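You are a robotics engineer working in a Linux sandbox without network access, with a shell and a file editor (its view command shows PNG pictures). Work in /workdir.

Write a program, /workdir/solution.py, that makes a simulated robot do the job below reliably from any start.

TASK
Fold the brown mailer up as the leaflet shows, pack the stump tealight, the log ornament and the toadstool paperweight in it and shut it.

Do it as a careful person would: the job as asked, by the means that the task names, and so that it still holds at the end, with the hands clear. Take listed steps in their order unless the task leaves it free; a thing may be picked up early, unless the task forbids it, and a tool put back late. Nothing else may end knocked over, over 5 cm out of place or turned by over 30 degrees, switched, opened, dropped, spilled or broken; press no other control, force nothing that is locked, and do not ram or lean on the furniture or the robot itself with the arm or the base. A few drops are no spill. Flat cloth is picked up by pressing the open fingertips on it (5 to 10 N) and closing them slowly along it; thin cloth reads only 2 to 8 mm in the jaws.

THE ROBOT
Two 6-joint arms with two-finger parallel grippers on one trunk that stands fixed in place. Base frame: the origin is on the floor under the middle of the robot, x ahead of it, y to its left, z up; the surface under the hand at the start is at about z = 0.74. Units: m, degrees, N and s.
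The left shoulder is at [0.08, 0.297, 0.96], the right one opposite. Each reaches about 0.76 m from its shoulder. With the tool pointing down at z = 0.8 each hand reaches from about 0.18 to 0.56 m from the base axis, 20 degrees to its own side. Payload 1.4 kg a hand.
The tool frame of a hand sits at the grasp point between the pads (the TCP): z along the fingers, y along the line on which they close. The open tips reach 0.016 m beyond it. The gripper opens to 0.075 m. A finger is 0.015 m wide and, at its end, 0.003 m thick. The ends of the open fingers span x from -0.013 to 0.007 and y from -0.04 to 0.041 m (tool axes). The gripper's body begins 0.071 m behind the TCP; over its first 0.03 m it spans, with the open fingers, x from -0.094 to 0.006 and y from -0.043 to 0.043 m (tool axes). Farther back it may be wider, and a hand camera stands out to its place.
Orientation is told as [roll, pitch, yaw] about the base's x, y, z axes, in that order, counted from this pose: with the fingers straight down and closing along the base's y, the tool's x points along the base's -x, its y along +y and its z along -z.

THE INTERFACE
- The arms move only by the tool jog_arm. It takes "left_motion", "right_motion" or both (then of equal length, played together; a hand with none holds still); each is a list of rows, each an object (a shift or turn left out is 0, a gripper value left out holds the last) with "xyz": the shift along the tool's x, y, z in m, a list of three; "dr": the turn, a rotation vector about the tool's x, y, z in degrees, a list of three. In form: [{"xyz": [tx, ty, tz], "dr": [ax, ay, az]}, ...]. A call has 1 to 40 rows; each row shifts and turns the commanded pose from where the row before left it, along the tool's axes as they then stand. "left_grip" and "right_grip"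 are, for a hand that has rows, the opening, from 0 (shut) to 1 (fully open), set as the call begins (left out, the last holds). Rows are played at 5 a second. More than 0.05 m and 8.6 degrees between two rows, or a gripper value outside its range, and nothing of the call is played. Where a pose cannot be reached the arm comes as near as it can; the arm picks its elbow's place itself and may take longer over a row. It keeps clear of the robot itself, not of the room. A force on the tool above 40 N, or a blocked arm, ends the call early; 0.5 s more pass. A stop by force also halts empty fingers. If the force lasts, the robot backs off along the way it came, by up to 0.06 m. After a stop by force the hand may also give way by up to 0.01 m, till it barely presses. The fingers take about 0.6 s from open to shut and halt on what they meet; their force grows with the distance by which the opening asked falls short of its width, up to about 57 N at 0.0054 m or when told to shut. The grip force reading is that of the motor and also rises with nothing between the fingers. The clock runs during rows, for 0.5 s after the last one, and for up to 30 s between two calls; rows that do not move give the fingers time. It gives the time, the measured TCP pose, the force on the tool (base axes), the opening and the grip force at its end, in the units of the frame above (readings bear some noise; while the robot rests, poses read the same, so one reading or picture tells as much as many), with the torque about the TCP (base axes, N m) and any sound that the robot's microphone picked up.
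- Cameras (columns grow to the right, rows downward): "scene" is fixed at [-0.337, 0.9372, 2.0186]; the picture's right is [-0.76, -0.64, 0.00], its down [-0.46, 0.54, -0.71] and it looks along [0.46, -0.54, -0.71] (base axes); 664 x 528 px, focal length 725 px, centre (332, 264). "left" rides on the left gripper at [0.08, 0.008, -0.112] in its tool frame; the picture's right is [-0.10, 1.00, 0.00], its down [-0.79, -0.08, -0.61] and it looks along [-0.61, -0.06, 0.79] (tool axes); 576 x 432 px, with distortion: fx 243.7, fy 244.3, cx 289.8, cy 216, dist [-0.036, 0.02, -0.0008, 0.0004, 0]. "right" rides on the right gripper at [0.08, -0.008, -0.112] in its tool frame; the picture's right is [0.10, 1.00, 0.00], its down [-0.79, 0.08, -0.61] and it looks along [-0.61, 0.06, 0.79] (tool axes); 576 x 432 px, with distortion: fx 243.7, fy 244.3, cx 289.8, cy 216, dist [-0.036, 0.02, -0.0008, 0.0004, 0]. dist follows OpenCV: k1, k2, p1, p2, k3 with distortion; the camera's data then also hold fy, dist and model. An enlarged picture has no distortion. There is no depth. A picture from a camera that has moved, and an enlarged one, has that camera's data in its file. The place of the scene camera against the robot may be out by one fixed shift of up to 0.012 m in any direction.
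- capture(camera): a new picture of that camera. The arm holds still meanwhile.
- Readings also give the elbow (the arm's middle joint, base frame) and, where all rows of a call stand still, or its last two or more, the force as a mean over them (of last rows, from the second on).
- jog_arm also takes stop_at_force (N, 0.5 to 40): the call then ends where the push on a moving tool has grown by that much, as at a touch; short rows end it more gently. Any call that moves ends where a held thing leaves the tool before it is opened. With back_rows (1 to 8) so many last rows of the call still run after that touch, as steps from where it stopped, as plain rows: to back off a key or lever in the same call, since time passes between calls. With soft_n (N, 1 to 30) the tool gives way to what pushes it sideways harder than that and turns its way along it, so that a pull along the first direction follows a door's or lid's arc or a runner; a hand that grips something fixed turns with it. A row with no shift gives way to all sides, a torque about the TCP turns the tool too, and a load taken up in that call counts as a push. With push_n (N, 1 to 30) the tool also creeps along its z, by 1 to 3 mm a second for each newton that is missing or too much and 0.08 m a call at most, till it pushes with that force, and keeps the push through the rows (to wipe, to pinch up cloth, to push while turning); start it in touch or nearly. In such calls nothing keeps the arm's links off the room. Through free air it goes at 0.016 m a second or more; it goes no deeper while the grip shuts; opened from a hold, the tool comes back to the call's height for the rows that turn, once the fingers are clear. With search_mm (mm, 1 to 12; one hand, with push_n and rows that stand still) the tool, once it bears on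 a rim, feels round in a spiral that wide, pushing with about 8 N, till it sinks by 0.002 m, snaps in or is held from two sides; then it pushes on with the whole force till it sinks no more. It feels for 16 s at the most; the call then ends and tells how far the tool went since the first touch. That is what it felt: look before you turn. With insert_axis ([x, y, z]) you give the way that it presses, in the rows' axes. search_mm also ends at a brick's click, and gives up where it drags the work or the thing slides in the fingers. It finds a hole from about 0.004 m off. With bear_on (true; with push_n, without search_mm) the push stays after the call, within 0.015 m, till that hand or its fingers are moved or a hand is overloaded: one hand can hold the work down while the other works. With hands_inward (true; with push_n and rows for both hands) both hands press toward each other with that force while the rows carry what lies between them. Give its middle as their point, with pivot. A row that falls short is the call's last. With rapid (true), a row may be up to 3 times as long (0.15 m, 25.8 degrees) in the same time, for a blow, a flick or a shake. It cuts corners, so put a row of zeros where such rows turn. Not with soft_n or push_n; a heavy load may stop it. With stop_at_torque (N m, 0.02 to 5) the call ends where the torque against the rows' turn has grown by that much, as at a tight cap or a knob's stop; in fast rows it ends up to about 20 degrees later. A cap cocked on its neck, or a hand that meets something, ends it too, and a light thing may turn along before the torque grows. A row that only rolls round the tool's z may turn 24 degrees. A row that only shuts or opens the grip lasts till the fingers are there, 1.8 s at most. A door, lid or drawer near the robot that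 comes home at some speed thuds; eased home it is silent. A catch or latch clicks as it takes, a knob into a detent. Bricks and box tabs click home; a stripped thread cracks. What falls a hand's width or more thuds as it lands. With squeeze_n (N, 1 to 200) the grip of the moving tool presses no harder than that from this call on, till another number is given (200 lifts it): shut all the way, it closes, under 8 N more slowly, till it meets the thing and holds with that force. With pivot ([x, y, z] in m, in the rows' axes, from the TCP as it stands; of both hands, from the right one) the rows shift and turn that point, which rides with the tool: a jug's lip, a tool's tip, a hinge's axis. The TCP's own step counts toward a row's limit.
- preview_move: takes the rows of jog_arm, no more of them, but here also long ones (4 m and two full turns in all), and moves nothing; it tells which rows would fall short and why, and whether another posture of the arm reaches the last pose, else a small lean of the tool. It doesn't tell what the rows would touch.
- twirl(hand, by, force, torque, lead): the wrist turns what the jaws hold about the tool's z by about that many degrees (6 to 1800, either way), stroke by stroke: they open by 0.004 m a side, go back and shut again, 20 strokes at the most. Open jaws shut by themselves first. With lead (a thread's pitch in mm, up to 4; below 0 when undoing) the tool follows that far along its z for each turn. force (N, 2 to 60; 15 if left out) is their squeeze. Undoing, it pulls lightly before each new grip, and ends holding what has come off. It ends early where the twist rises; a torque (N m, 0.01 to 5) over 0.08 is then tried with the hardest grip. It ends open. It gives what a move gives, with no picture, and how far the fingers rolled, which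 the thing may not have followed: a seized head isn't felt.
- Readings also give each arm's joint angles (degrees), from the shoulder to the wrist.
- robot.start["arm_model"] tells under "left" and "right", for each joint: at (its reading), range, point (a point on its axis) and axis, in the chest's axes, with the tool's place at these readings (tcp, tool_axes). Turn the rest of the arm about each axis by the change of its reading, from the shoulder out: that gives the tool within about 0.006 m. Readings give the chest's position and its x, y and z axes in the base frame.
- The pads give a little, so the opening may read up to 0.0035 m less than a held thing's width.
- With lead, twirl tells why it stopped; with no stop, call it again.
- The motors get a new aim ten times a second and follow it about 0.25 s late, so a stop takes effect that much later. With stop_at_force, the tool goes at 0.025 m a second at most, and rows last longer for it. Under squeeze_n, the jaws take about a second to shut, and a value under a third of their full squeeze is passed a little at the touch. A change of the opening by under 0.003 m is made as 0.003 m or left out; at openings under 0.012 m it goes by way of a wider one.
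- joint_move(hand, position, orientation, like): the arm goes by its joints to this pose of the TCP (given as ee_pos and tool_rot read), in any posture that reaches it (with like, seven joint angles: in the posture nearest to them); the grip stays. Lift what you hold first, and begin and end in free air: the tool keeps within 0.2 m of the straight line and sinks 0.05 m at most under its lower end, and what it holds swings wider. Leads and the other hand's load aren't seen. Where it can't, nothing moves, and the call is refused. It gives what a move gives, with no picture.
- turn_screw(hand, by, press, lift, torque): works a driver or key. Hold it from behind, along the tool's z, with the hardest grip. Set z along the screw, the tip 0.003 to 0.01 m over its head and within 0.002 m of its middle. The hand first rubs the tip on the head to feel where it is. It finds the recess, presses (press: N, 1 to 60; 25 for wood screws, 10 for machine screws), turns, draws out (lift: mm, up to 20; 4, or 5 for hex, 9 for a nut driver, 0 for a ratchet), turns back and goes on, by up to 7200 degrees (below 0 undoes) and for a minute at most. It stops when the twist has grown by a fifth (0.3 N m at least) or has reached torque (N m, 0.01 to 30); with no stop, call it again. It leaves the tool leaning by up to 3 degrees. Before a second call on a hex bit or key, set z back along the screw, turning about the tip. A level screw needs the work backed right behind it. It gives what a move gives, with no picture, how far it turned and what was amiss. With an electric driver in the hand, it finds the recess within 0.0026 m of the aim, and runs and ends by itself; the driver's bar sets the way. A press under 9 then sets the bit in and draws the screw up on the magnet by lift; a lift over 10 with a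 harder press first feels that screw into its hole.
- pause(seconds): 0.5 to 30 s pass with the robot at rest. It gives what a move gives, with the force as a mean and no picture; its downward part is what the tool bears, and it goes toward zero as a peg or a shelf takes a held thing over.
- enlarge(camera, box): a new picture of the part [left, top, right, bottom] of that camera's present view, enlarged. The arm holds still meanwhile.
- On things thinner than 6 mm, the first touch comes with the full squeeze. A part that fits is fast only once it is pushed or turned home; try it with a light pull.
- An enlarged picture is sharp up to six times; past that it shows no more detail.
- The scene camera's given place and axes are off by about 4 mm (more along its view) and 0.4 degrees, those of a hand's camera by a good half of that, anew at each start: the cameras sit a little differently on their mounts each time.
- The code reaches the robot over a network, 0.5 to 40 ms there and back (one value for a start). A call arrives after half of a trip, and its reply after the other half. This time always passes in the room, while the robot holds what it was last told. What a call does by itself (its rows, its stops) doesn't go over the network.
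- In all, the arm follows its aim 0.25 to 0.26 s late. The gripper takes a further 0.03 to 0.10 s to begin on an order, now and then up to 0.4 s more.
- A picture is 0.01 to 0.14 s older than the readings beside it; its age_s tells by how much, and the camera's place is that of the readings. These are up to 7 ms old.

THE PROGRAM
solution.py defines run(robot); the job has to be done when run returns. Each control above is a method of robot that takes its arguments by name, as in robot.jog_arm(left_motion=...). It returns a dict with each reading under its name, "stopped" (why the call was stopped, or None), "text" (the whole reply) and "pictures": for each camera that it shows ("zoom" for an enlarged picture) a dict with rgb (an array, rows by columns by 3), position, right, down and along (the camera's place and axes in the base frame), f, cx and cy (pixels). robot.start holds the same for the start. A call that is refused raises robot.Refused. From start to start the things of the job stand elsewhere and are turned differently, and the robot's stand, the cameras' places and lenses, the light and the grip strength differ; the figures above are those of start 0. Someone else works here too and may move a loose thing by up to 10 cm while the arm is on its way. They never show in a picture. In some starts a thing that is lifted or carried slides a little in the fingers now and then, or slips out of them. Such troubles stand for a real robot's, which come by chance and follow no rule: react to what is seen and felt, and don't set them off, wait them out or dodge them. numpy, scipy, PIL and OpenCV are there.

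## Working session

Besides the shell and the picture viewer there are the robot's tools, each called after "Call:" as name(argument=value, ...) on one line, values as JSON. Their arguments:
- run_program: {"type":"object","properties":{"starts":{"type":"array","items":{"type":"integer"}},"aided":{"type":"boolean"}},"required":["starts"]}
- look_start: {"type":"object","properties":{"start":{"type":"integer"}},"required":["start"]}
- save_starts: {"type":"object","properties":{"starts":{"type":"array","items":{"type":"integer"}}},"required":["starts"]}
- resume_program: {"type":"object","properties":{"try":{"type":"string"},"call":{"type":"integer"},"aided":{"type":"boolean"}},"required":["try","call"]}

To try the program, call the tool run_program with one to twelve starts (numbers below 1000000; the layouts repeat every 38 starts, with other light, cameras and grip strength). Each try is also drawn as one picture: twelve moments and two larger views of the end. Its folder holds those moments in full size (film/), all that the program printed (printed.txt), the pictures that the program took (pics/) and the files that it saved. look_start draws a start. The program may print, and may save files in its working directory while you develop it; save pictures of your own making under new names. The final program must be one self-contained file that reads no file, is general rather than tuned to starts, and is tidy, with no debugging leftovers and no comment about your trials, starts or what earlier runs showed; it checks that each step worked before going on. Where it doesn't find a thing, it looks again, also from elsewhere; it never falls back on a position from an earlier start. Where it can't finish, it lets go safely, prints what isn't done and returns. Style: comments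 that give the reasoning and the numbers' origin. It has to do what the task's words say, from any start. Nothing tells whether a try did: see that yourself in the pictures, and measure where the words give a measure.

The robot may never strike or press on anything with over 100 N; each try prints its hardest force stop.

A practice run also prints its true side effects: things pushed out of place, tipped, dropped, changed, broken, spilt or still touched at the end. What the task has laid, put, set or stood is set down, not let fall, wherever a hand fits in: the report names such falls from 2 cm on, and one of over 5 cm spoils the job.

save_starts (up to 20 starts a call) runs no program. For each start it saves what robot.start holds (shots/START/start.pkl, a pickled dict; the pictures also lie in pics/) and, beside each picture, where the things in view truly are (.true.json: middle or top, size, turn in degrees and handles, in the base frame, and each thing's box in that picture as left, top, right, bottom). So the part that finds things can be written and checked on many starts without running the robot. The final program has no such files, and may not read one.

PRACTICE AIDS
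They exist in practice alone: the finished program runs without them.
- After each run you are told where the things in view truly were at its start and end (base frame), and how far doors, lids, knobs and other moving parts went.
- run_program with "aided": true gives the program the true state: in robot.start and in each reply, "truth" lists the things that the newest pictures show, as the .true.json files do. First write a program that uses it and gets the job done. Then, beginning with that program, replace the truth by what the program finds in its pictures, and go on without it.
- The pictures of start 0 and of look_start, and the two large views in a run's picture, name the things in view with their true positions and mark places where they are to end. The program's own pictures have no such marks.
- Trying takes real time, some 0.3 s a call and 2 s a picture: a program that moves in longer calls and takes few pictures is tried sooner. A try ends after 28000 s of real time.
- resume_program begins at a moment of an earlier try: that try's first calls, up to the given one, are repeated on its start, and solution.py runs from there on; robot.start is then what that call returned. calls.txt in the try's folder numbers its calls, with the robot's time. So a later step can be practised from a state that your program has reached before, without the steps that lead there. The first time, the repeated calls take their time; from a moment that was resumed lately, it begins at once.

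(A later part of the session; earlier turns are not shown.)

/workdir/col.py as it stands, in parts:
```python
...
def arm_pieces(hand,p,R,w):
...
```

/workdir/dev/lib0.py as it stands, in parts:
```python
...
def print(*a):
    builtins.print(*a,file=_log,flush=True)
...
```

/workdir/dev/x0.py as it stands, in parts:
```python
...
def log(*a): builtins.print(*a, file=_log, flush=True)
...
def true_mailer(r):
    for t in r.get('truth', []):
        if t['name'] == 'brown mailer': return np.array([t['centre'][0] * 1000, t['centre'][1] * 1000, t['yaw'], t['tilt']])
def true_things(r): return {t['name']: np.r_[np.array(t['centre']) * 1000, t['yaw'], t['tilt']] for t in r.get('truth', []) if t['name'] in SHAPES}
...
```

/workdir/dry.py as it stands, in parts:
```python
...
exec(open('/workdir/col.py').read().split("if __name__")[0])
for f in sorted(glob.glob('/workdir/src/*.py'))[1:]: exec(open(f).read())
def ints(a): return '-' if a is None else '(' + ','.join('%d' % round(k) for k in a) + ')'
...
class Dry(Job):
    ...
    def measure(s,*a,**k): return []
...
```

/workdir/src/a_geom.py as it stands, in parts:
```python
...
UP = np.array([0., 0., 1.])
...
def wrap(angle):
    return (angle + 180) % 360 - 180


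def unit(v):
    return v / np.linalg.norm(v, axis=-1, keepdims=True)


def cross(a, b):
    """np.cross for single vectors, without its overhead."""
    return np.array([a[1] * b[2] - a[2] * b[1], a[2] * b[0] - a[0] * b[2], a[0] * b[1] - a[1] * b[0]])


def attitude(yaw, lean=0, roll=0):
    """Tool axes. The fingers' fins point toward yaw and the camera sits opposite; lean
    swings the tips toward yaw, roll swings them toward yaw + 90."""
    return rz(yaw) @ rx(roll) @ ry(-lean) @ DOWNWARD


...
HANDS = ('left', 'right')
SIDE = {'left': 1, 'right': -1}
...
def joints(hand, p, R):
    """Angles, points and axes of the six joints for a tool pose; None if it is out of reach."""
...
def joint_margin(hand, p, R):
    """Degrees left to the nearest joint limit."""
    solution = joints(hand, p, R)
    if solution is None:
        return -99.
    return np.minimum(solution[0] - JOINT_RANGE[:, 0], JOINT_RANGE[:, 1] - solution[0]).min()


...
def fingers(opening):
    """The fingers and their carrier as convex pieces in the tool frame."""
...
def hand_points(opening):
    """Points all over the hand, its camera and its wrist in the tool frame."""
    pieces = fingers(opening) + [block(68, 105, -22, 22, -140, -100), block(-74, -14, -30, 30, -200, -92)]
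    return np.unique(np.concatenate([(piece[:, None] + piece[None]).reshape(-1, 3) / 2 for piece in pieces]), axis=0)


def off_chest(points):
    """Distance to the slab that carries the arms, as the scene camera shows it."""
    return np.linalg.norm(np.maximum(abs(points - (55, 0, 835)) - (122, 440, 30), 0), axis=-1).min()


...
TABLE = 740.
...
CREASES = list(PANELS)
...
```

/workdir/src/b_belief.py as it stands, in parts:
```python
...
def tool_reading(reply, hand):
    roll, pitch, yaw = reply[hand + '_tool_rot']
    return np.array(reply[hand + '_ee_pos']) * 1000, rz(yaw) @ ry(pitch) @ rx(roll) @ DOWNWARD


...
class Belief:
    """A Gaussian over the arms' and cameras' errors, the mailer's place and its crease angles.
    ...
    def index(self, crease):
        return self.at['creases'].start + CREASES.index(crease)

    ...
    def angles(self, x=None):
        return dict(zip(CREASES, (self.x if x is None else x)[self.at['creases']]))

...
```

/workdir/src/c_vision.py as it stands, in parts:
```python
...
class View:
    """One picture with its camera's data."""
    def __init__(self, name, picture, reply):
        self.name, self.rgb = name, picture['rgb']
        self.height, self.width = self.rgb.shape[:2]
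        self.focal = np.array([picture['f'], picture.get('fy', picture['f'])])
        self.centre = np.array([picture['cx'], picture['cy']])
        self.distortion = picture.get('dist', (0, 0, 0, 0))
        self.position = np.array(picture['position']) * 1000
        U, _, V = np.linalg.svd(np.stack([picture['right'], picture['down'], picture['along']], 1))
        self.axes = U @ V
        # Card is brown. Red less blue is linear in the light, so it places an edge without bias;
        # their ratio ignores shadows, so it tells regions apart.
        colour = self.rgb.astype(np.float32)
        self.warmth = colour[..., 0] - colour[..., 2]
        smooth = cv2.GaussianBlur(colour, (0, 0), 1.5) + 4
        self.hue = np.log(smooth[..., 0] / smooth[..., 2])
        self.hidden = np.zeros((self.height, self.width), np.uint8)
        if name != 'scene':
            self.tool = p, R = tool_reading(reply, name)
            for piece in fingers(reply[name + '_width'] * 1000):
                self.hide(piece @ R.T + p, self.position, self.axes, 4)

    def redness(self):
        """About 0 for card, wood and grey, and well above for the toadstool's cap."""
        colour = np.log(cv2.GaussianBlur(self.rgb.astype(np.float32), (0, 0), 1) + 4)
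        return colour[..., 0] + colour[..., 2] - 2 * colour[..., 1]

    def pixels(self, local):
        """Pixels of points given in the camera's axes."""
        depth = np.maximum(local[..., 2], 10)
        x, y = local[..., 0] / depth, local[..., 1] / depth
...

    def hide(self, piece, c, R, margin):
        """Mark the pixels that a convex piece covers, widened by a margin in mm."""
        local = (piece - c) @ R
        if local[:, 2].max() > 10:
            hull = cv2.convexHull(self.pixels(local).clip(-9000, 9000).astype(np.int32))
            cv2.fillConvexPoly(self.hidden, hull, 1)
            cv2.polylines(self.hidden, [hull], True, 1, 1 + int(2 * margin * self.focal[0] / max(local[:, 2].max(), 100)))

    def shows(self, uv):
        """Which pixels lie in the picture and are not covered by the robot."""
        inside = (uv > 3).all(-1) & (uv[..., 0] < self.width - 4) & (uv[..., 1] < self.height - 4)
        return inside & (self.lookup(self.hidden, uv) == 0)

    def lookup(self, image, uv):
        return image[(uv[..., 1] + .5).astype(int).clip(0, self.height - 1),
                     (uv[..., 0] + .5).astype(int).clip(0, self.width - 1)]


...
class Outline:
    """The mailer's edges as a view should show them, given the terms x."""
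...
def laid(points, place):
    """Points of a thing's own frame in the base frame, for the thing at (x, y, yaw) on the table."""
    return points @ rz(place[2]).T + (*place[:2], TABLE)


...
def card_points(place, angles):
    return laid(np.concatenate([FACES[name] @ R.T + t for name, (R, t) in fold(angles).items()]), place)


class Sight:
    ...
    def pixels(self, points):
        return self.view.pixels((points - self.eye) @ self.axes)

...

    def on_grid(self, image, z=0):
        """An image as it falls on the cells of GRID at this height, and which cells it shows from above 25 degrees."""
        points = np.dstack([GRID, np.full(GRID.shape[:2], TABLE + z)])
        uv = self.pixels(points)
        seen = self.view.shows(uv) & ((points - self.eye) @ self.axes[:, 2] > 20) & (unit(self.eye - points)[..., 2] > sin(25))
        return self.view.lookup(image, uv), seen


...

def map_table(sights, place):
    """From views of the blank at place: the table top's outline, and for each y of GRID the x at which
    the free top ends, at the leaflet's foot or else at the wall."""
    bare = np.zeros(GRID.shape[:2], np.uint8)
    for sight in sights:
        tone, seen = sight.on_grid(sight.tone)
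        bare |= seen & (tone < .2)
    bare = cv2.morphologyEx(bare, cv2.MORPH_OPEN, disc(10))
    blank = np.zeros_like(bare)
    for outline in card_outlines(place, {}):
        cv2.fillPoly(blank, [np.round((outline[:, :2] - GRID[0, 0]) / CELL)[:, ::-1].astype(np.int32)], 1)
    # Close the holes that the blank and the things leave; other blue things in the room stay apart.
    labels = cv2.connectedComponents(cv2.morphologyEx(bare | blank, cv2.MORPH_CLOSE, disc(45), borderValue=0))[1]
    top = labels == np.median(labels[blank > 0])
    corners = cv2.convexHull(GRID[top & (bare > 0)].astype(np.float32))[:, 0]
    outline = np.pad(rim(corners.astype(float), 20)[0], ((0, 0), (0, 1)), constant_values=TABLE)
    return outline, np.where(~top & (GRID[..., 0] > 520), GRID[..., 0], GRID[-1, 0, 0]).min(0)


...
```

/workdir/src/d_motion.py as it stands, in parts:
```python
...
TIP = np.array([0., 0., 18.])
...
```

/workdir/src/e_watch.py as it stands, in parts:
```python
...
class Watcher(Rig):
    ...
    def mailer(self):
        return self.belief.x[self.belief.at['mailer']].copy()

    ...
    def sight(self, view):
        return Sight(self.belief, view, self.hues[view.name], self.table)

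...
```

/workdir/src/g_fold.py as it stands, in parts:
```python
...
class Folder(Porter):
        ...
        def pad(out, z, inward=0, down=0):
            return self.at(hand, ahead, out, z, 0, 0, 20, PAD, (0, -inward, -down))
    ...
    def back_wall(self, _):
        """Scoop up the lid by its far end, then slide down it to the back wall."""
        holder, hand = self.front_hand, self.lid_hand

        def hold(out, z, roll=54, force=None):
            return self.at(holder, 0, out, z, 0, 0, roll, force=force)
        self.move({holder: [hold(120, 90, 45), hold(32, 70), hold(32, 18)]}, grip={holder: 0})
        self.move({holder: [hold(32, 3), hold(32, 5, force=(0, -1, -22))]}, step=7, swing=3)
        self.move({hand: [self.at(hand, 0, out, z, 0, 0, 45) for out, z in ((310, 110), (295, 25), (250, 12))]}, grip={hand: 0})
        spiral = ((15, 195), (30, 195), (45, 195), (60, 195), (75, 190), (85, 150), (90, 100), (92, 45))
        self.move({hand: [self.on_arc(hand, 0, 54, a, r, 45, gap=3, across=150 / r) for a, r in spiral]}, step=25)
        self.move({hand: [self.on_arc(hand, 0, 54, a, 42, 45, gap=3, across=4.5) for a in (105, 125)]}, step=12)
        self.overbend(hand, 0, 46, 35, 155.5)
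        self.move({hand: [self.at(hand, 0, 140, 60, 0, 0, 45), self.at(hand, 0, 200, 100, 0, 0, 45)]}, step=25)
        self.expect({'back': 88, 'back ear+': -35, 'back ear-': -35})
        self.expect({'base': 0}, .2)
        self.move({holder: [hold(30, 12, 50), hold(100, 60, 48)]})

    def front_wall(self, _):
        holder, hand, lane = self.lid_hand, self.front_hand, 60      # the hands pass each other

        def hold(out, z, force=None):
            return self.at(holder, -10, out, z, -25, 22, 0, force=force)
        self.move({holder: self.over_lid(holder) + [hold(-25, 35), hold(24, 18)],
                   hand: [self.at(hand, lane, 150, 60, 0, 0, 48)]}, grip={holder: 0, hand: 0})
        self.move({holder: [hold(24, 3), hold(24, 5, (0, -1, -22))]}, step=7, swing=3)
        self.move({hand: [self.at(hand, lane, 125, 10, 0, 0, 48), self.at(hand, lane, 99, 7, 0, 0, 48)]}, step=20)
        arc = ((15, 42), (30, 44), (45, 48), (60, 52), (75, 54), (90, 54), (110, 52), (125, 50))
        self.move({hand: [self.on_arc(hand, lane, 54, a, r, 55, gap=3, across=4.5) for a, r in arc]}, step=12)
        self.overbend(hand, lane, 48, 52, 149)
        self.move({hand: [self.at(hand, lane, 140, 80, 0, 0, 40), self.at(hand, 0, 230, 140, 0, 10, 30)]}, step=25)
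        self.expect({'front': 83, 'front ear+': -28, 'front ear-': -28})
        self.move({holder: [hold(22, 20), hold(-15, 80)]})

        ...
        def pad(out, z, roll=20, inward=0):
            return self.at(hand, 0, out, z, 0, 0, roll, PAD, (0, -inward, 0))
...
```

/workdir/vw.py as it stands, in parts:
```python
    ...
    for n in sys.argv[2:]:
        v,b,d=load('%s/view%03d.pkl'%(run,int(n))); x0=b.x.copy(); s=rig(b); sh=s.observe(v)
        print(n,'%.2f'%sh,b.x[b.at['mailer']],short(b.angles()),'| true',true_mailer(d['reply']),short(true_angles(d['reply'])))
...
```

```bash
cd /workdir && cat > rp.py <<'E'
"""Replay of saved views."""
import sys,glob,pickle,re,builtins,time,os
for f in sorted(glob.glob('/workdir/src/*.py')): exec(open(f).read())
np.set_printoptions(precision=1,suppress=True,linewidth=200)
def ints(a): return '-' if a is None else '(' + ','.join('%d' % round(k) for k in a) + ')'
def abbr(k): return k.replace('front ear', 'fe').replace('back ear', 'be').replace('outer', 'o').replace('inner', 'i').replace('top', 't').replace('wing', 'w').replace('front', 'F').replace('back', 'B')
FULL={abbr(k):k for k in CREASES}
def short(d, lim=1.5): return ' '.join('%s%d' % (abbr(k) + ':', round(d[k])) for k in CREASES if k in d and abs(d[k]) > lim)
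def load(run,n):
    d=pickle.load(open('%s/view%03d.pkl'%(run,n),'rb')); v=View.__new__(View); v.__dict__.update(d['view']); v.rgb=cv2.imdecode(v.rgb,cv2.IMREAD_UNCHANGED)
    colour=v.rgb.astype(np.float32); v.warmth=colour[...,0]-colour[...,2]; sm=cv2.GaussianBlur(colour,(0,0),1.5)+4; v.hue=np.log(sm[...,0]/sm[...,2]); v.call=n
    return v,d
def true_mailer(r):
    for t in r.get('truth', []):
        if t['name'] == 'brown mailer': return np.array([t['centre'][0] * 1000, t['centre'][1] * 1000, t['yaw'], t['tilt']])
class Re(Job):
    def __init__(s,run,n):
        s.run=run; s.n=n; v,d=load(run,n); st=pickle.loads(d['state']); s.belief=Belief(); s.belief.__dict__.update(st.pop('belief')); s.__dict__.update(st); s.reply=d['reply']; s.truth=d['angles']; s.tt=d['things']; s.shares=''; s.tm=true_mailer(d['reply'])
    def scene_box(s,*a): return None
    def look(s,camera,box=None):
        v,d=load(s.run,s.n); assert v.name==camera,(v.name,camera); s.n+=1; s.truth=d['angles']; s.tt=d['things']; return v
    def observe(s,view,*a,**k):
        sh=super().observe(view,*a,**k); s.shares+=' %.2f'%sh; return sh
def sees(run):
    """(call, hands, doubtful names) of each measure"""
    out=[]
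    for l in open(run+'/log.txt'):
        if l.startswith('SEE'):
            n=int(l.split()[1]); k=len(re.findall(r' \d\.\d\d',l.split('(')[0]))
            names=[FULL[a] for a in re.findall(r'(\S+)=-?\d+/',l)]
            out.append((n,[load(run,n+i)[0].name for i in range(1,k)],names))
    return out
def overlay(s,views,name='v/a.png',x=None,scale=1):
    ims=[]; b=s.belief; x=b.x if x is None else x
    for v in views:
        im=np.clip(v.rgb.astype(np.float32)*(200/np.percentile(v.rgb,97)),0,255).astype(np.uint8)[...,::-1].copy(); im=cv2.resize(im,None,fx=scale,fy=scale)
        o=Outline(b,v,x)
        for p in o.uv: cv2.circle(im,(int(p[0]*scale),int(p[1]*scale)),1,(0,255,0),-1)
        ims.append(im)
    h=max(i.shape[0] for i in ims); cv2.imwrite(name,np.hstack([np.pad(i,((0,h-i.shape[0]),(0,0),(0,0))) for i in ims]))
E
cat > t4.py <<'E'
exec(open('rp.py').read())
s=Re('runs/056_start20',164); t=time.time(); vs=s.measure('front','front ear+','front ear-'); print(time.time()-t,s.shares,short(s.belief.angles()),'|',short(s.truth)); overlay(s,vs)
E
python3 t4.py
```

```text
0.8156683444976807  0.34 0.39 0.46 F:114 B:75 fe+:-28 be+:-35 fe-:-32 be-:-23 | F:82 B:76 fe+:-13 be+:-20 fe-:-13 be-:-20
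```

View /workdir/v/a.png

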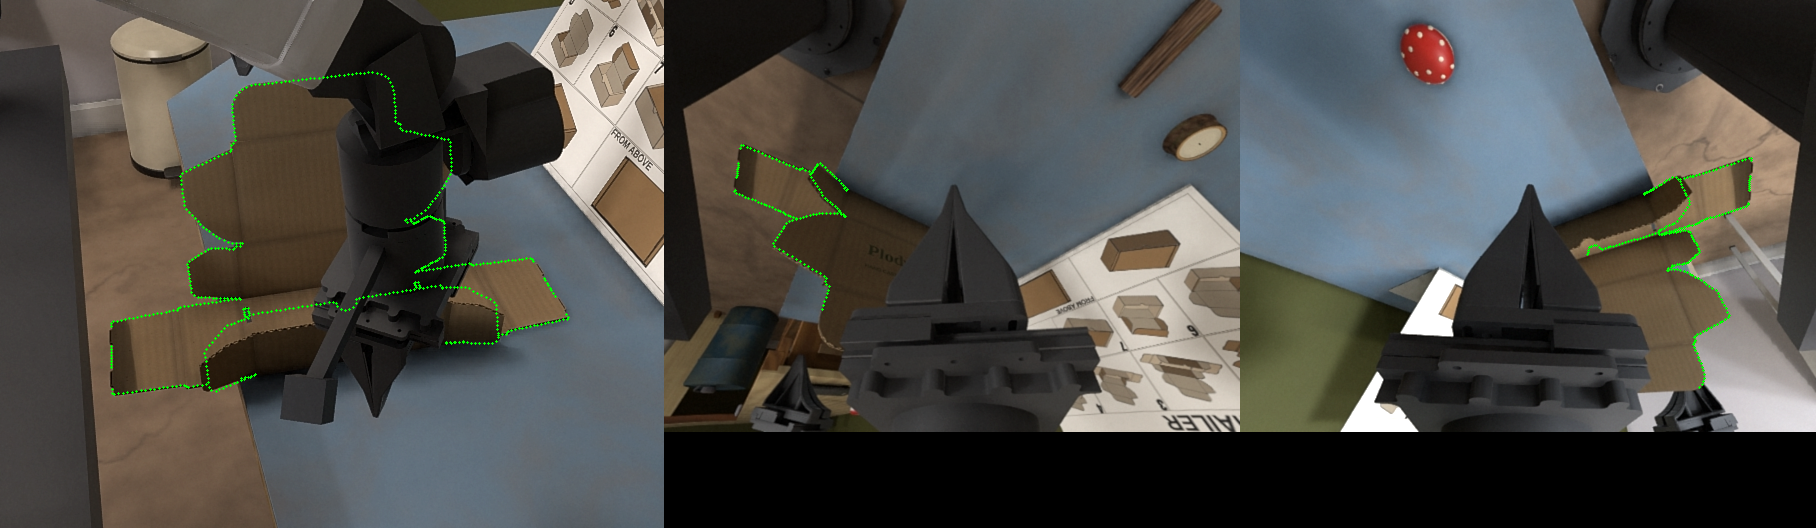

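```bash
cd /workdir && cat col.py | head -60 && cat > t5.py <<'E'
exec(open('rp.py').read())
P=np.array([pickle.load(open('shots/%d/start.pkl'%k,'rb'))['pictures']['scene']['position'] for k in range(38)])*1000
print(P.mean(0),P.std(0),P.min(0),P.max(0))
E
python3 t5.py
```

```text
import pickle,re,itertools
for f in('a_geom',): exec(open(f'/workdir/src/{f}.py').read())
np.set_printoptions(precision=1,suppress=True,linewidth=200)
from scipy.optimize import nnls
def cdist(A,B):
    "distance between convex hulls (0 if they meet), Gilbert/Wolfe with nnls"
    v=A.mean(0)-B.mean(0); S=[]
    for _ in range(25):
        w=A[np.argmin(A@v)]-B[np.argmax(B@v)]
        if S and v@v-v@w<1e-3*np.linalg.norm(v)+1e-6: break
        S.append(w); M=np.array(S); l=nnls(np.r_[M.T,np.full((1,len(S)),1e4)],np.r_[0,0,0,1e4])[0]; v=l@M/l.sum(); S=[s for s,k in zip(S,l) if k>0]
        if v@v<1e-4: return 0.
    return np.linalg.norm(v)
def cyl(cx,cy,r,z0,z1): return np.array([[cx+r*np.cos(a),cy+r*np.sin(a),z] for a in np.arange(12)*np.pi/6 for z in(z0,z1)])
def hand_pieces(hand,w):
    F=fingers(w); y=8*SIDE[hand]
    c=np.array([80,y,-112.]); al=np.array([-.61,-.06*y/8,.79]); r=np.array([-.1*y/8,1,0]); d=np.cross(al,r)
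    return {'plate':(F[0],0),'tip+':(F[1],0),'root+':(F[2],0),'tip-':(F[3],0),'root-':(F[4],0),'motor':(cyl(-44,0,30,-135,-90),0),'nub':(block(-96,-73,-15,15,-115,-90),0),
      'cam':(np.array([c+al*a+r*b+d*e for a in(0,-24) for b in(-12,12) for e in(-12,12)]),0),'stick':(np.array([c-al*12,[-15,0,-135.]]),5)}
def arm_pieces(hand,p,R,w):
    P={k:(v@R.T+p,r) for k,(v,r) in hand_pieces(hand,w).items()}
    q,pt,ax=joints(hand,p,R)
    P['j6']=(np.array([p+R@[-44,0,-140],p+R@[-44,0,-170]]),30)
    P['j5']=(np.array([pt[4]-ax[4]*5,pt[4]-ax[4]*45]),30)
    P['j4']=(np.array([pt[3]-ax[3]*10,pt[3]+ax[3]*10]),30)
    P['l4']=(np.array([pt[3],pt[4]-ax[4]*40]),28)
    P['fore']=(np.array([pt[3],pt[2]+60*np.cross(unit(pt[3]-pt[2]),ax[2])]),25)
    P['upper']=(pt[1:3],32)
    return P
def nearest(A,B,skip=()):
    best=(1e9,None,None); L=[]
    for a,(pa,ra) in A.items():
        ca=pa.mean(0); sa=np.linalg.norm(pa-ca,axis=1).max()+ra
        for b,(pb,rb) in B.items():
            if a in skip or b in skip or (a,b) in skip: continue
            cb=pb.mean(0); L.append((np.linalg.norm(ca-cb)-sa-np.linalg.norm(pb-cb,axis=1).max()-rb,a,b))
    for lo,a,b in sorted(L):
        if lo>best[0]: break
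        d=cdist(A[a][0],B[b][0])-A[a][1]-B[b][1]
        if d<best[0]: best=(d,a,b)
    return best
if __name__=='__main__':
    D=pickle.load(open('runs/013_start25/probe.pkl','rb')); G={}; free=[]
    for d in D:
        m=re.search(r'row (\d+): ([^;)]*)',d['text']); 
        def at(k): return nearest(*[arm_pieces(h,d['p'][h]-d['d']*SIDE[h]*3.6*k,d['R'][h],d['w']) for h in HANDS])
        if not m: free.append(round(at(39)[0])); continue
        k=int(m[1])
        if k==1 or 'other arm' not in m[2]: G.setdefault(m[2]+str(k==1),[]).append(round(at(0)[0])); continue
        x,a,b=at(k-1.5); G.setdefault('/'.join(sorted([a.strip('+-'),b.strip('+-')]))+(' open' if d['w']>9 else ''),[]).append(round(x))
    for k,v in sorted(G.items()): print(k,sorted(v))
    print('free',sorted(free))
[  96.7   51.4 1633.3] [203.4 803.9 234.7] [-346.1 -986.1 1349.2] [ 418.5 1495.2 2222.2]
```

```bash
cd /workdir && cat > t6.py <<'E'
exec(open('col.py').read().split("if __name__")[0])
exec(open('rp.py').read())
S=[pickle.load(open('shots/%d/start.pkl'%k,'rb')) for k in range(38)]
P=np.array([d['pictures']['scene']['position'] for d in S])*1000
print([ints(p) for p in P])
pics={h:S[0]['pictures'][h] for h in HANDS}
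STATES={'side':((390,-35,0),{'back':80,'front':82,'back ear+':-25,'back ear-':-25,'front ear+':-15,'front ear-':-15}),
 'side2':((390,35,-180),{'back':80,'front':82,'back ear+':-25,'back ear-':-25,'front ear+':-15,'front ear-':-15}),
 'sec':((420,0,-90),{'back':62,'front':68,**{k+e:v for e in '+-' for k,v in(('back ear',86),('front ear',88),('outer',44),('top',6),('inner',25))}}),
 'flat':((400,0,-45),{})}
def view(h,p,R,w):
    p0,R0=tool_reading(S[0],h); d=dict(pics[h]); Q=R@R0.T
    d['position']=(Q@(np.array(d['position'])*1000-p0)+p)/1000
    for k in('right','down','along'): d[k]=Q@np.array(d[k])
    v=View.__new__(View); v.name=h; v.height,v.width=d['rgb'].shape[:2]; v.focal=np.array([d['f'],d['fy']]); v.centre=np.array([d['cx'],d['cy']]); v.distortion=d['dist']; v.position=d['position']*1000
    v.axes=np.stack([d['right'],d['down'],d['along']],1); v.hidden=np.zeros((v.height,v.width),np.uint8)
    for piece in fingers(w): v.hide(piece@R.T+p,v.position,v.axes,4)
    return v
def occl(pieces,pts,c):
    # share of points whose ray to c passes a piece
    hit=np.zeros(len(pts),bool); z=unit(pts.mean(0)-c); a=unit(np.cross(z,UP)); b=np.cross(z,a)
    def pr(X): X=X-c; return np.c_[X@a,X@b]/(X@z)[:,None]
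    q=pr(pts)
    for v,r in pieces.values():
        H=cv2.convexHull((pr(v)*1000).astype(np.float32)); rr=(r+8)*1000/((v.mean(0)-c)@z)
        hit|=np.array([cv2.pointPolygonTest(H,(float(x*1000),float(y*1000)),True)>-rr for x,y in q])
    return hit.mean()
for ahead,out,z,yaw,lean,roll,w in eval(sys.argv[1]):
    row=[]
    for name,(place,ang) in STATES.items():
        pts=card_points(np.array(place,float),ang); low=pts[::9]; o=np.r_[np.array(place[:2]).clip((370,-60),(470,60)),TABLE]; vis=[]; pieces={}; m=[]; el=[]; cl=[]
        for h in HANDS:
            R=attitude(-yaw*SIDE[h],lean,-roll*SIDE[h]); p=o+(ahead,out*SIDE[h],z)-R@TIP; m.append(joint_margin(h,p,R))
            if m[-1]<-50: continue
            v=view(h,p,R,w); loc=(pts-v.position)@v.axes; vis.append((v.shows(v.pixels(loc))&(loc[:,2]>20)).mean()); el.append(np.degrees(np.arcsin(unit(v.position-o)[2])))
            A=arm_pieces(h,p,R,w); pieces.update({h+k:x for k,x in A.items()}); cl.append(cKDTree(pts).query(hand_points(w)@R.T+p)[0].min()); ch=off_chest(hand_points(w)@R.T+p)
        oc=[occl(pieces,low,c) for c in P[::2]]
        row.append('%s vis%s m%d el%d cl%d ch%d occ%.2f/%.2f'%(name,ints(np.array(vis)*100),min(m),np.mean(el),min(cl),ch,np.mean(oc),np.max(oc)))
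    print((ahead,out,z,yaw,lean,roll,w),' | '.join(row))
E
python3 t6.py "[(-40,200,150,50,10,0,0),(-40,250,150,50,10,0,0),(-40,200,170,60,35,0,0),(-40,200,170,60,35,0,75),(-40,220,200,65,35,0,75),(-40,240,220,70,35,0,75),(-30,260,240,75,35,0,75),(-30,260,240,75,28,0,75),(-30,230,220,20,20,25,75),(-30,230,220,45,25,15,75),(-30,300,250,75,38,0,75)]"
```

```text
['(-337,937,2019)', '(-136,1010,1548)', '(172,-667,1350)', '(418,-879,1470)', '(137,-47,1779)', '(220,-635,1482)', '(-346,1495,2172)', '(-227,-507,1747)', '(26,1010,1654)', '(193,-773,1815)', '(208,542,1608)', '(318,868,1366)', '(-295,672,2222)', '(34,766,1868)', '(149,-687,1787)', '(339,9,1721)', '(156,-626,1407)', '(260,-505,1553)', '(226,-553,1448)', '(144,678,1518)', '(214,-682,1349)', '(328,-748,1424)', '(11,-986,1533)', '(197,-149,1828)', '(159,-557,1436)', '(-45,1306,1815)', '(312,-486,1686)', '(100,800,1353)', '(108,735,1518)', '(326,725,1387)', '(-191,1018,2087)', '(307,-449,1594)', '(-30,1245,1542)', '(46,-954,1555)', '(-78,-890,1678)', '(-253,1279,1954)', '(208,-810,1396)', '(298,-549,1396)']
(-40, 200, 150, 50, 10, 0, 0) side vis(53,53) m35 el41 cl41 ch144 occ0.45/0.74 | side2 vis(52,52) m35 el41 cl41 ch144 occ0.43/0.71 | sec vis(49,49) m34 el41 cl62 ch162 occ0.46/0.73 | flat vis(70,60) m35 el41 cl154 ch150 occ0.37/0.60
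(-40, 250, 150, 50, 10, 0, 0) side vis(53,53) m34 el37 cl79 ch144 occ0.48/0.79 | side2 vis(52,52) m34 el37 cl79 ch144 occ0.49/0.68 | sec vis(47,47) m34 el37 cl100 ch162 occ0.52/0.75 | flat vis(65,55) m35 el37 cl165 ch150 occ0.43/0.68
(-40, 200, 170, 60, 35, 0, 0) side vis(88,84) m46 el34 cl94 ch112 occ0.46/0.74 | side2 vis(84,88) m46 el34 cl94 ch112 occ0.44/0.69 | sec vis(83,82) m51 el34 cl80 ch134 occ0.48/0.78 | flat vis(94,91) m50 el34 cl172 ch119 occ0.38/0.67
(-40, 200, 170, 60, 35, 0, 75) side vis(94,89) m46 el34 cl77 ch112 occ0.50/0.78 | side2 vis(89,94) m46 el34 cl77 ch112 occ0.49/0.76 | sec vis(88,88) m51 el34 cl78 ch134 occ0.52/0.80 | flat vis(99,99) m50 el34 cl169 ch119 occ0.43/0.73
(-40, 220, 200, 65, 35, 0, 75) side vis(96,91) m33 el35 cl106 ch142 occ0.49/0.82 | side2 vis(92,96) m33 el35 cl106 ch142 occ0.48/0.78 | sec vis(91,91) m38 el35 cl113 ch162 occ0.51/0.88 | flat vis(100,100) m38 el35 cl201 ch148 occ0.43/0.78
(-40, 240, 220, 70, 35, 0, 75) side vis(97,93) m22 el36 cl131 ch163 occ0.47/0.88 | side2 vis(94,97) m22 el36 cl131 ch163 occ0.46/0.78 | sec vis(92,93) m28 el36 cl141 ch184 occ0.50/0.94 | flat vis(100,100) m28 el36 cl223 ch171 occ0.43/0.86
(-30, 260, 240, 75, 35, 0, 75) side vis(98,95) m12 el36 cl157 ch182 occ0.42/0.97 | side2 vis(95,98) m12 el36 cl157 ch182 occ0.43/0.87 | sec vis(92,92) m16 el36 cl169 ch207 occ0.42/0.84 | flat vis(100,100) m17 el36 cl244 ch190 occ0.39/0.79
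(-30, 260, 240, 75, 28, 0, 75) side vis(94,91) m12 el38 cl156 ch183 occ0.41/0.92 | side2 vis(93,94) m12 el38 cl156 ch183 occ0.43/0.82 | sec vis(90,90) m15 el38 cl168 ch207 occ0.42/0.77 | flat vis(100,92) m15 el38 cl244 ch191 occ0.38/0.76
(-30, 230, 220, 20, 20, 25, 75) side vis(87,88) m23 el41 cl107 ch168 occ0.44/0.98 | side2 vis(89,87) m23 el41 cl107 ch168 occ0.45/0.86 | sec vis(91,91) m26 el41 cl139 ch183 occ0.45/0.78 | flat vis(87,97) m27 el41 cl213 ch173 occ0.40/0.75
(-30, 230, 220, 45, 25, 15, 75) side vis(98,90) m20 el40 cl109 ch178 occ0.42/0.92 | side2 vis(90,97) m20 el40 cl109 ch178 occ0.44/0.80 | sec vis(97,96) m22 el40 cl136 ch193 occ0.44/0.71 | flat vis(96,99) m23 el40 cl215 ch183 occ0.39/0.73
(-30, 300, 250, 75, 38, 0, 75) side vis(99,95) m3 el34 cl198 ch188 occ0.42/0.77 | side2 vis(96,99) m3 el34 cl198 ch188 occ0.41/0.79 | sec vis(95,95) m8 el34 cl201 ch212 occ0.39/0.90 | flat vis(100,100) m8 el34 cl264 ch196 occ0.40/0.91
```

```bash
cd /workdir && cp -r src src_056 && python3 - <<'E'
import re
p='src/c_vision.py'; s=open(p).read()
old=s[s.index("        self.hidden = np.zeros((self.height, self.width), np.uint8)"):s.index("    def redness(self):")]
new='''        self.hidden = np.zeros((self.height, self.width), np.uint8)
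        for hand in HANDS:
            p, R = tool_reading(reply, hand)
            for piece in fingers(reply[hand + '_width'] * 1000):
                self.hide(piece @ R.T + p, 4 if hand == name else 12)
            arm = joints(hand, p, R)
            if hand == name:
                self.tool = p, R
            elif arm is not None:
                links = np.r_[arm[1][1:5], [p + R @ (-44, 0, -110), p + R @ (80, 0, -125)]]
                for ball in np.linspace(links[:-1], links[1:], 10).reshape(-1, 1, 3):
                    self.hide(ball, 35)

'''
s=s.replace(old,new)
old=s[s.index("    def hide(self, piece, c, R, margin):"):s.index("    def shows(self, uv):")]
new='''    def hide(self, piece, margin):
        """Mark the pixels that a convex piece covers, widened by a margin in mm."""
        local = (piece - self.position) @ self.axes
        if local[:, 2].max() > 10:
            hull = cv2.convexHull(self.pixels(local).clip(-9000, 9000).astype(np.int32))
            cv2.fillConvexPoly(self.hidden, hull, 1)
            cv2.polylines(self.hidden, [np.r_[hull, hull]], True, 1, 1 + int(2 * margin * self.focal[0] / max(local[:, 2].max(), 100)))

'''
s=s.replace(old,new)
old=s[s.index("    def on_grid(self, image, z=0):"):]
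s=s.replace(old,'''    def samples(self, points):
        """The evidence at these points, 0 where they are not in view."""
        local = (points - self.eye) @ self.axes
        uv = self.view.pixels(local)
        return self.view.lookup(self.evidence, uv) * (self.view.shows(uv) & (local[..., 2] > 20))

'''+old)
s=s.replace('''def map_table(sights, place):''','''def on_card(sights, points):
    """The share of card, as against table, that the views show at points (..., n, 3)."""
    evidence = np.concatenate([sight.samples(points) for sight in sights], -1)
    return evidence.clip(0).sum(-1) / (abs(evidence).sum(-1) + 1)


def likely_places(sights, place, angles):
    """Places within 160 mm and 96 degrees of place where the mailer best falls on card, in all views at once."""
    points = card_points(np.zeros(3), angles)[::9] - TABLE * UP
    shifts = np.stack(np.meshgrid(*[np.arange(-160, 161, 16)] * 2, 0), -1).reshape(-1, 1, 3)
    options = []
    for yaw in place[2] + np.arange(-96, 97, 8):
        score = sum(sight.samples(laid(points, (*place[:2], yaw)) + shifts).sum(1) for sight in sights)
        options.append((score.max(), *(place[:2] + shifts[score.argmax(), 0, :2]), yaw))
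    return np.array(sorted(options)[-4:])[:, 1:]


def map_table(sights, place):''')
open(p,'w').write(s)
E
cat > t7.py <<'E'
exec(open('rp.py').read())
for run in sorted(glob.glob('runs/056_*')):
    o=[]
    for n,hands,names in sees(run):
        s=Re(run,n); vs=[s.look(c) for c in ['scene']+hands]
        nx=[m for m in sorted(glob.glob(run+'/view*.pkl')) if int(m[-7:-4])>=s.n]
        # the belief after this measure is the one saved with the next move
        f=open(run+'/states.pkl','rb'); st=None
        while True:
            try: k,x=pickle.load(f)
            except EOFError: break
            if k>=s.n-1: st=pickle.loads(x); break
        if st is None: continue
        s.belief.__dict__.update(st['belief'])
        a=on_card([s.sight(v) for v in vs],card_points(s.mailer,s.belief.angles()))
        tm=s.tm; err='?' if tm is None else '%d'%max(np.linalg.norm(s.mailer[:2]-tm[:2]),2*abs(wrap(s.mailer[2]-tm[2])))
        o.append('%d:%.2f/%s'%(n,a,err))
    print(run[-7:],' '.join(o))
E
python3 t7.py
```

```text
_start0 41:0.98/4 50:0.97/3 59:0.97/3 64:0.94/4 71:0.93/5 82:0.97/3 102:0.95/3 117:0.94/6 127:0.95/2 143:0.93/3 161:0.92/3 177:0.95/3 187:0.94/2 195:0.94/3 205:0.94/4 213:0.92/4 243:0.88/33 257:0.91/24 269:0.82/35 277:0.84/25 292:0.89/43
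start15 41:0.97/9 59:0.98/10 68:0.97/9 77:0.99/9 86:0.99/9 91:0.96/9 98:0.99/10 109:0.99/8 127:0.99/8 142:0.98/8 162:0.98/8 178:0.98/7 194:0.98/7 210:0.98/7 226:0.98/7 242:0.98/7 258:0.98/7 274:0.97/7
start20 45:0.96/10 62:0.98/10 80:0.97/10 89:0.99/9 98:0.99/9 107:0.99/9 112:0.98/10 119:0.93/9 130:0.99/10 149:0.98/10 164:0.98/10 178:0.97/10 192:0.98/10 206:0.98/9 220:0.98/9 234:0.98/9 248:0.98/9 262:0.98/10
start22 41:0.99/11 59:0.99/10 75:0.99/10 84:0.98/11 93:1.00/12 102:0.99/13 107:0.99/13 114:0.99/13 125:1.00/12 142:0.98/13 157:0.98/13 167:0.98/13 183:0.97/13 199:0.98/13 209:0.98/13 217:0.97/13 227:0.96/12 235:0.98/13 265:0.88/81 279:0.99/12 295:0.85/173 309:0.75/118
start25 41:0.99/2 59:0.97/2 68:0.97/2 77:0.98/2 86:0.98/2 91:0.98/2 98:0.97/4 109:0.98/2 126:0.98/3 141:0.95/2 151:0.97/3 167:0.91/3 183:0.95/2 193:0.96/2 201:0.95/2 211:0.96/2 219:0.94/2 249:0.96/2 266:0.97/2 298:0.92/6 330:0.60/34 344:0.83/46 362:0.87/76 376:0.86/70 390:0.89/60 402:0.87/62 412:0.88/67 422:0.89/57 432:0.89/58
start26 41:0.97/3 58:0.99/3 67:0.99/4 76:0.99/4 85:0.99/4 94:1.00/4 99:0.98/4 106:0.98/2 117:0.99/4 134:1.00/2 149:0.97/3 159:0.96/4 175:0.97/3 191:0.97/3 201:0.97/3 209:0.96/4 219:0.96/4 227:0.96/3 259:0.96/2 291:0.96/1 318:0.79/111 332:0.99/5 342:0.98/4 357:0.98/4 370:0.98/3 383:0.98/3 396:0.98/3 409:0.98/3
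start29 43:0.99/6 61:0.99/6 70:0.98/4 79:0.99/4 84:0.99/5 91:0.99/6 102:1.00/5 119:0.99/5 134:0.99/5 144:0.98/5 160:0.96/5 176:0.97/5 186:0.97/5 194:0.96/5 204:0.97/5 212:0.95/5 242:0.60/87 256:0.04/174 270:0.05/210 284:0.00/218 298:0.00/211 312:0.00/207 326:0.12/207 340:0.01/209
_start3 41:0.99/3 59:0.99/3 68:0.99/2 77:0.99/2 86:0.99/2 91:0.98/3 98:0.98/3 108:0.98/2 113:0.98/3 120:0.99/3 131:0.99/2 149:0.98/2 164:0.97/2 174:0.97/3 190:0.95/3 206:0.97/2 216:0.97/3 224:0.97/2 234:0.96/2 242:0.97/3 272:0.95/4 302:0.95/6 319:0.99/5 349:0.98/5 366:0.98/4 380:0.98/2 395:0.98/3 410:0.98/3 425:0.99/4 440:0.98/3 455:0.98/4
_start5 45:0.98/6 66:0.98/6 84:0.99/6 103:0.99/6 112:0.99/6 121:0.98/6 130:0.99/6 135:0.97/6 142:0.98/4 153:0.99/6 170:0.98/5 184:0.98/6 194:0.89/6 210:0.94/5 226:0.97/5 236:0.96/5 244:0.96/5 254:0.97/5 262:0.95/5 292:0.71/85
_start8 41:0.99/0 58:0.99/0 72:0.99/0 86:0.98/0 100:0.99/0 114:0.99/0 128:0.98/0 142:0.99/1 156:0.99/0
```

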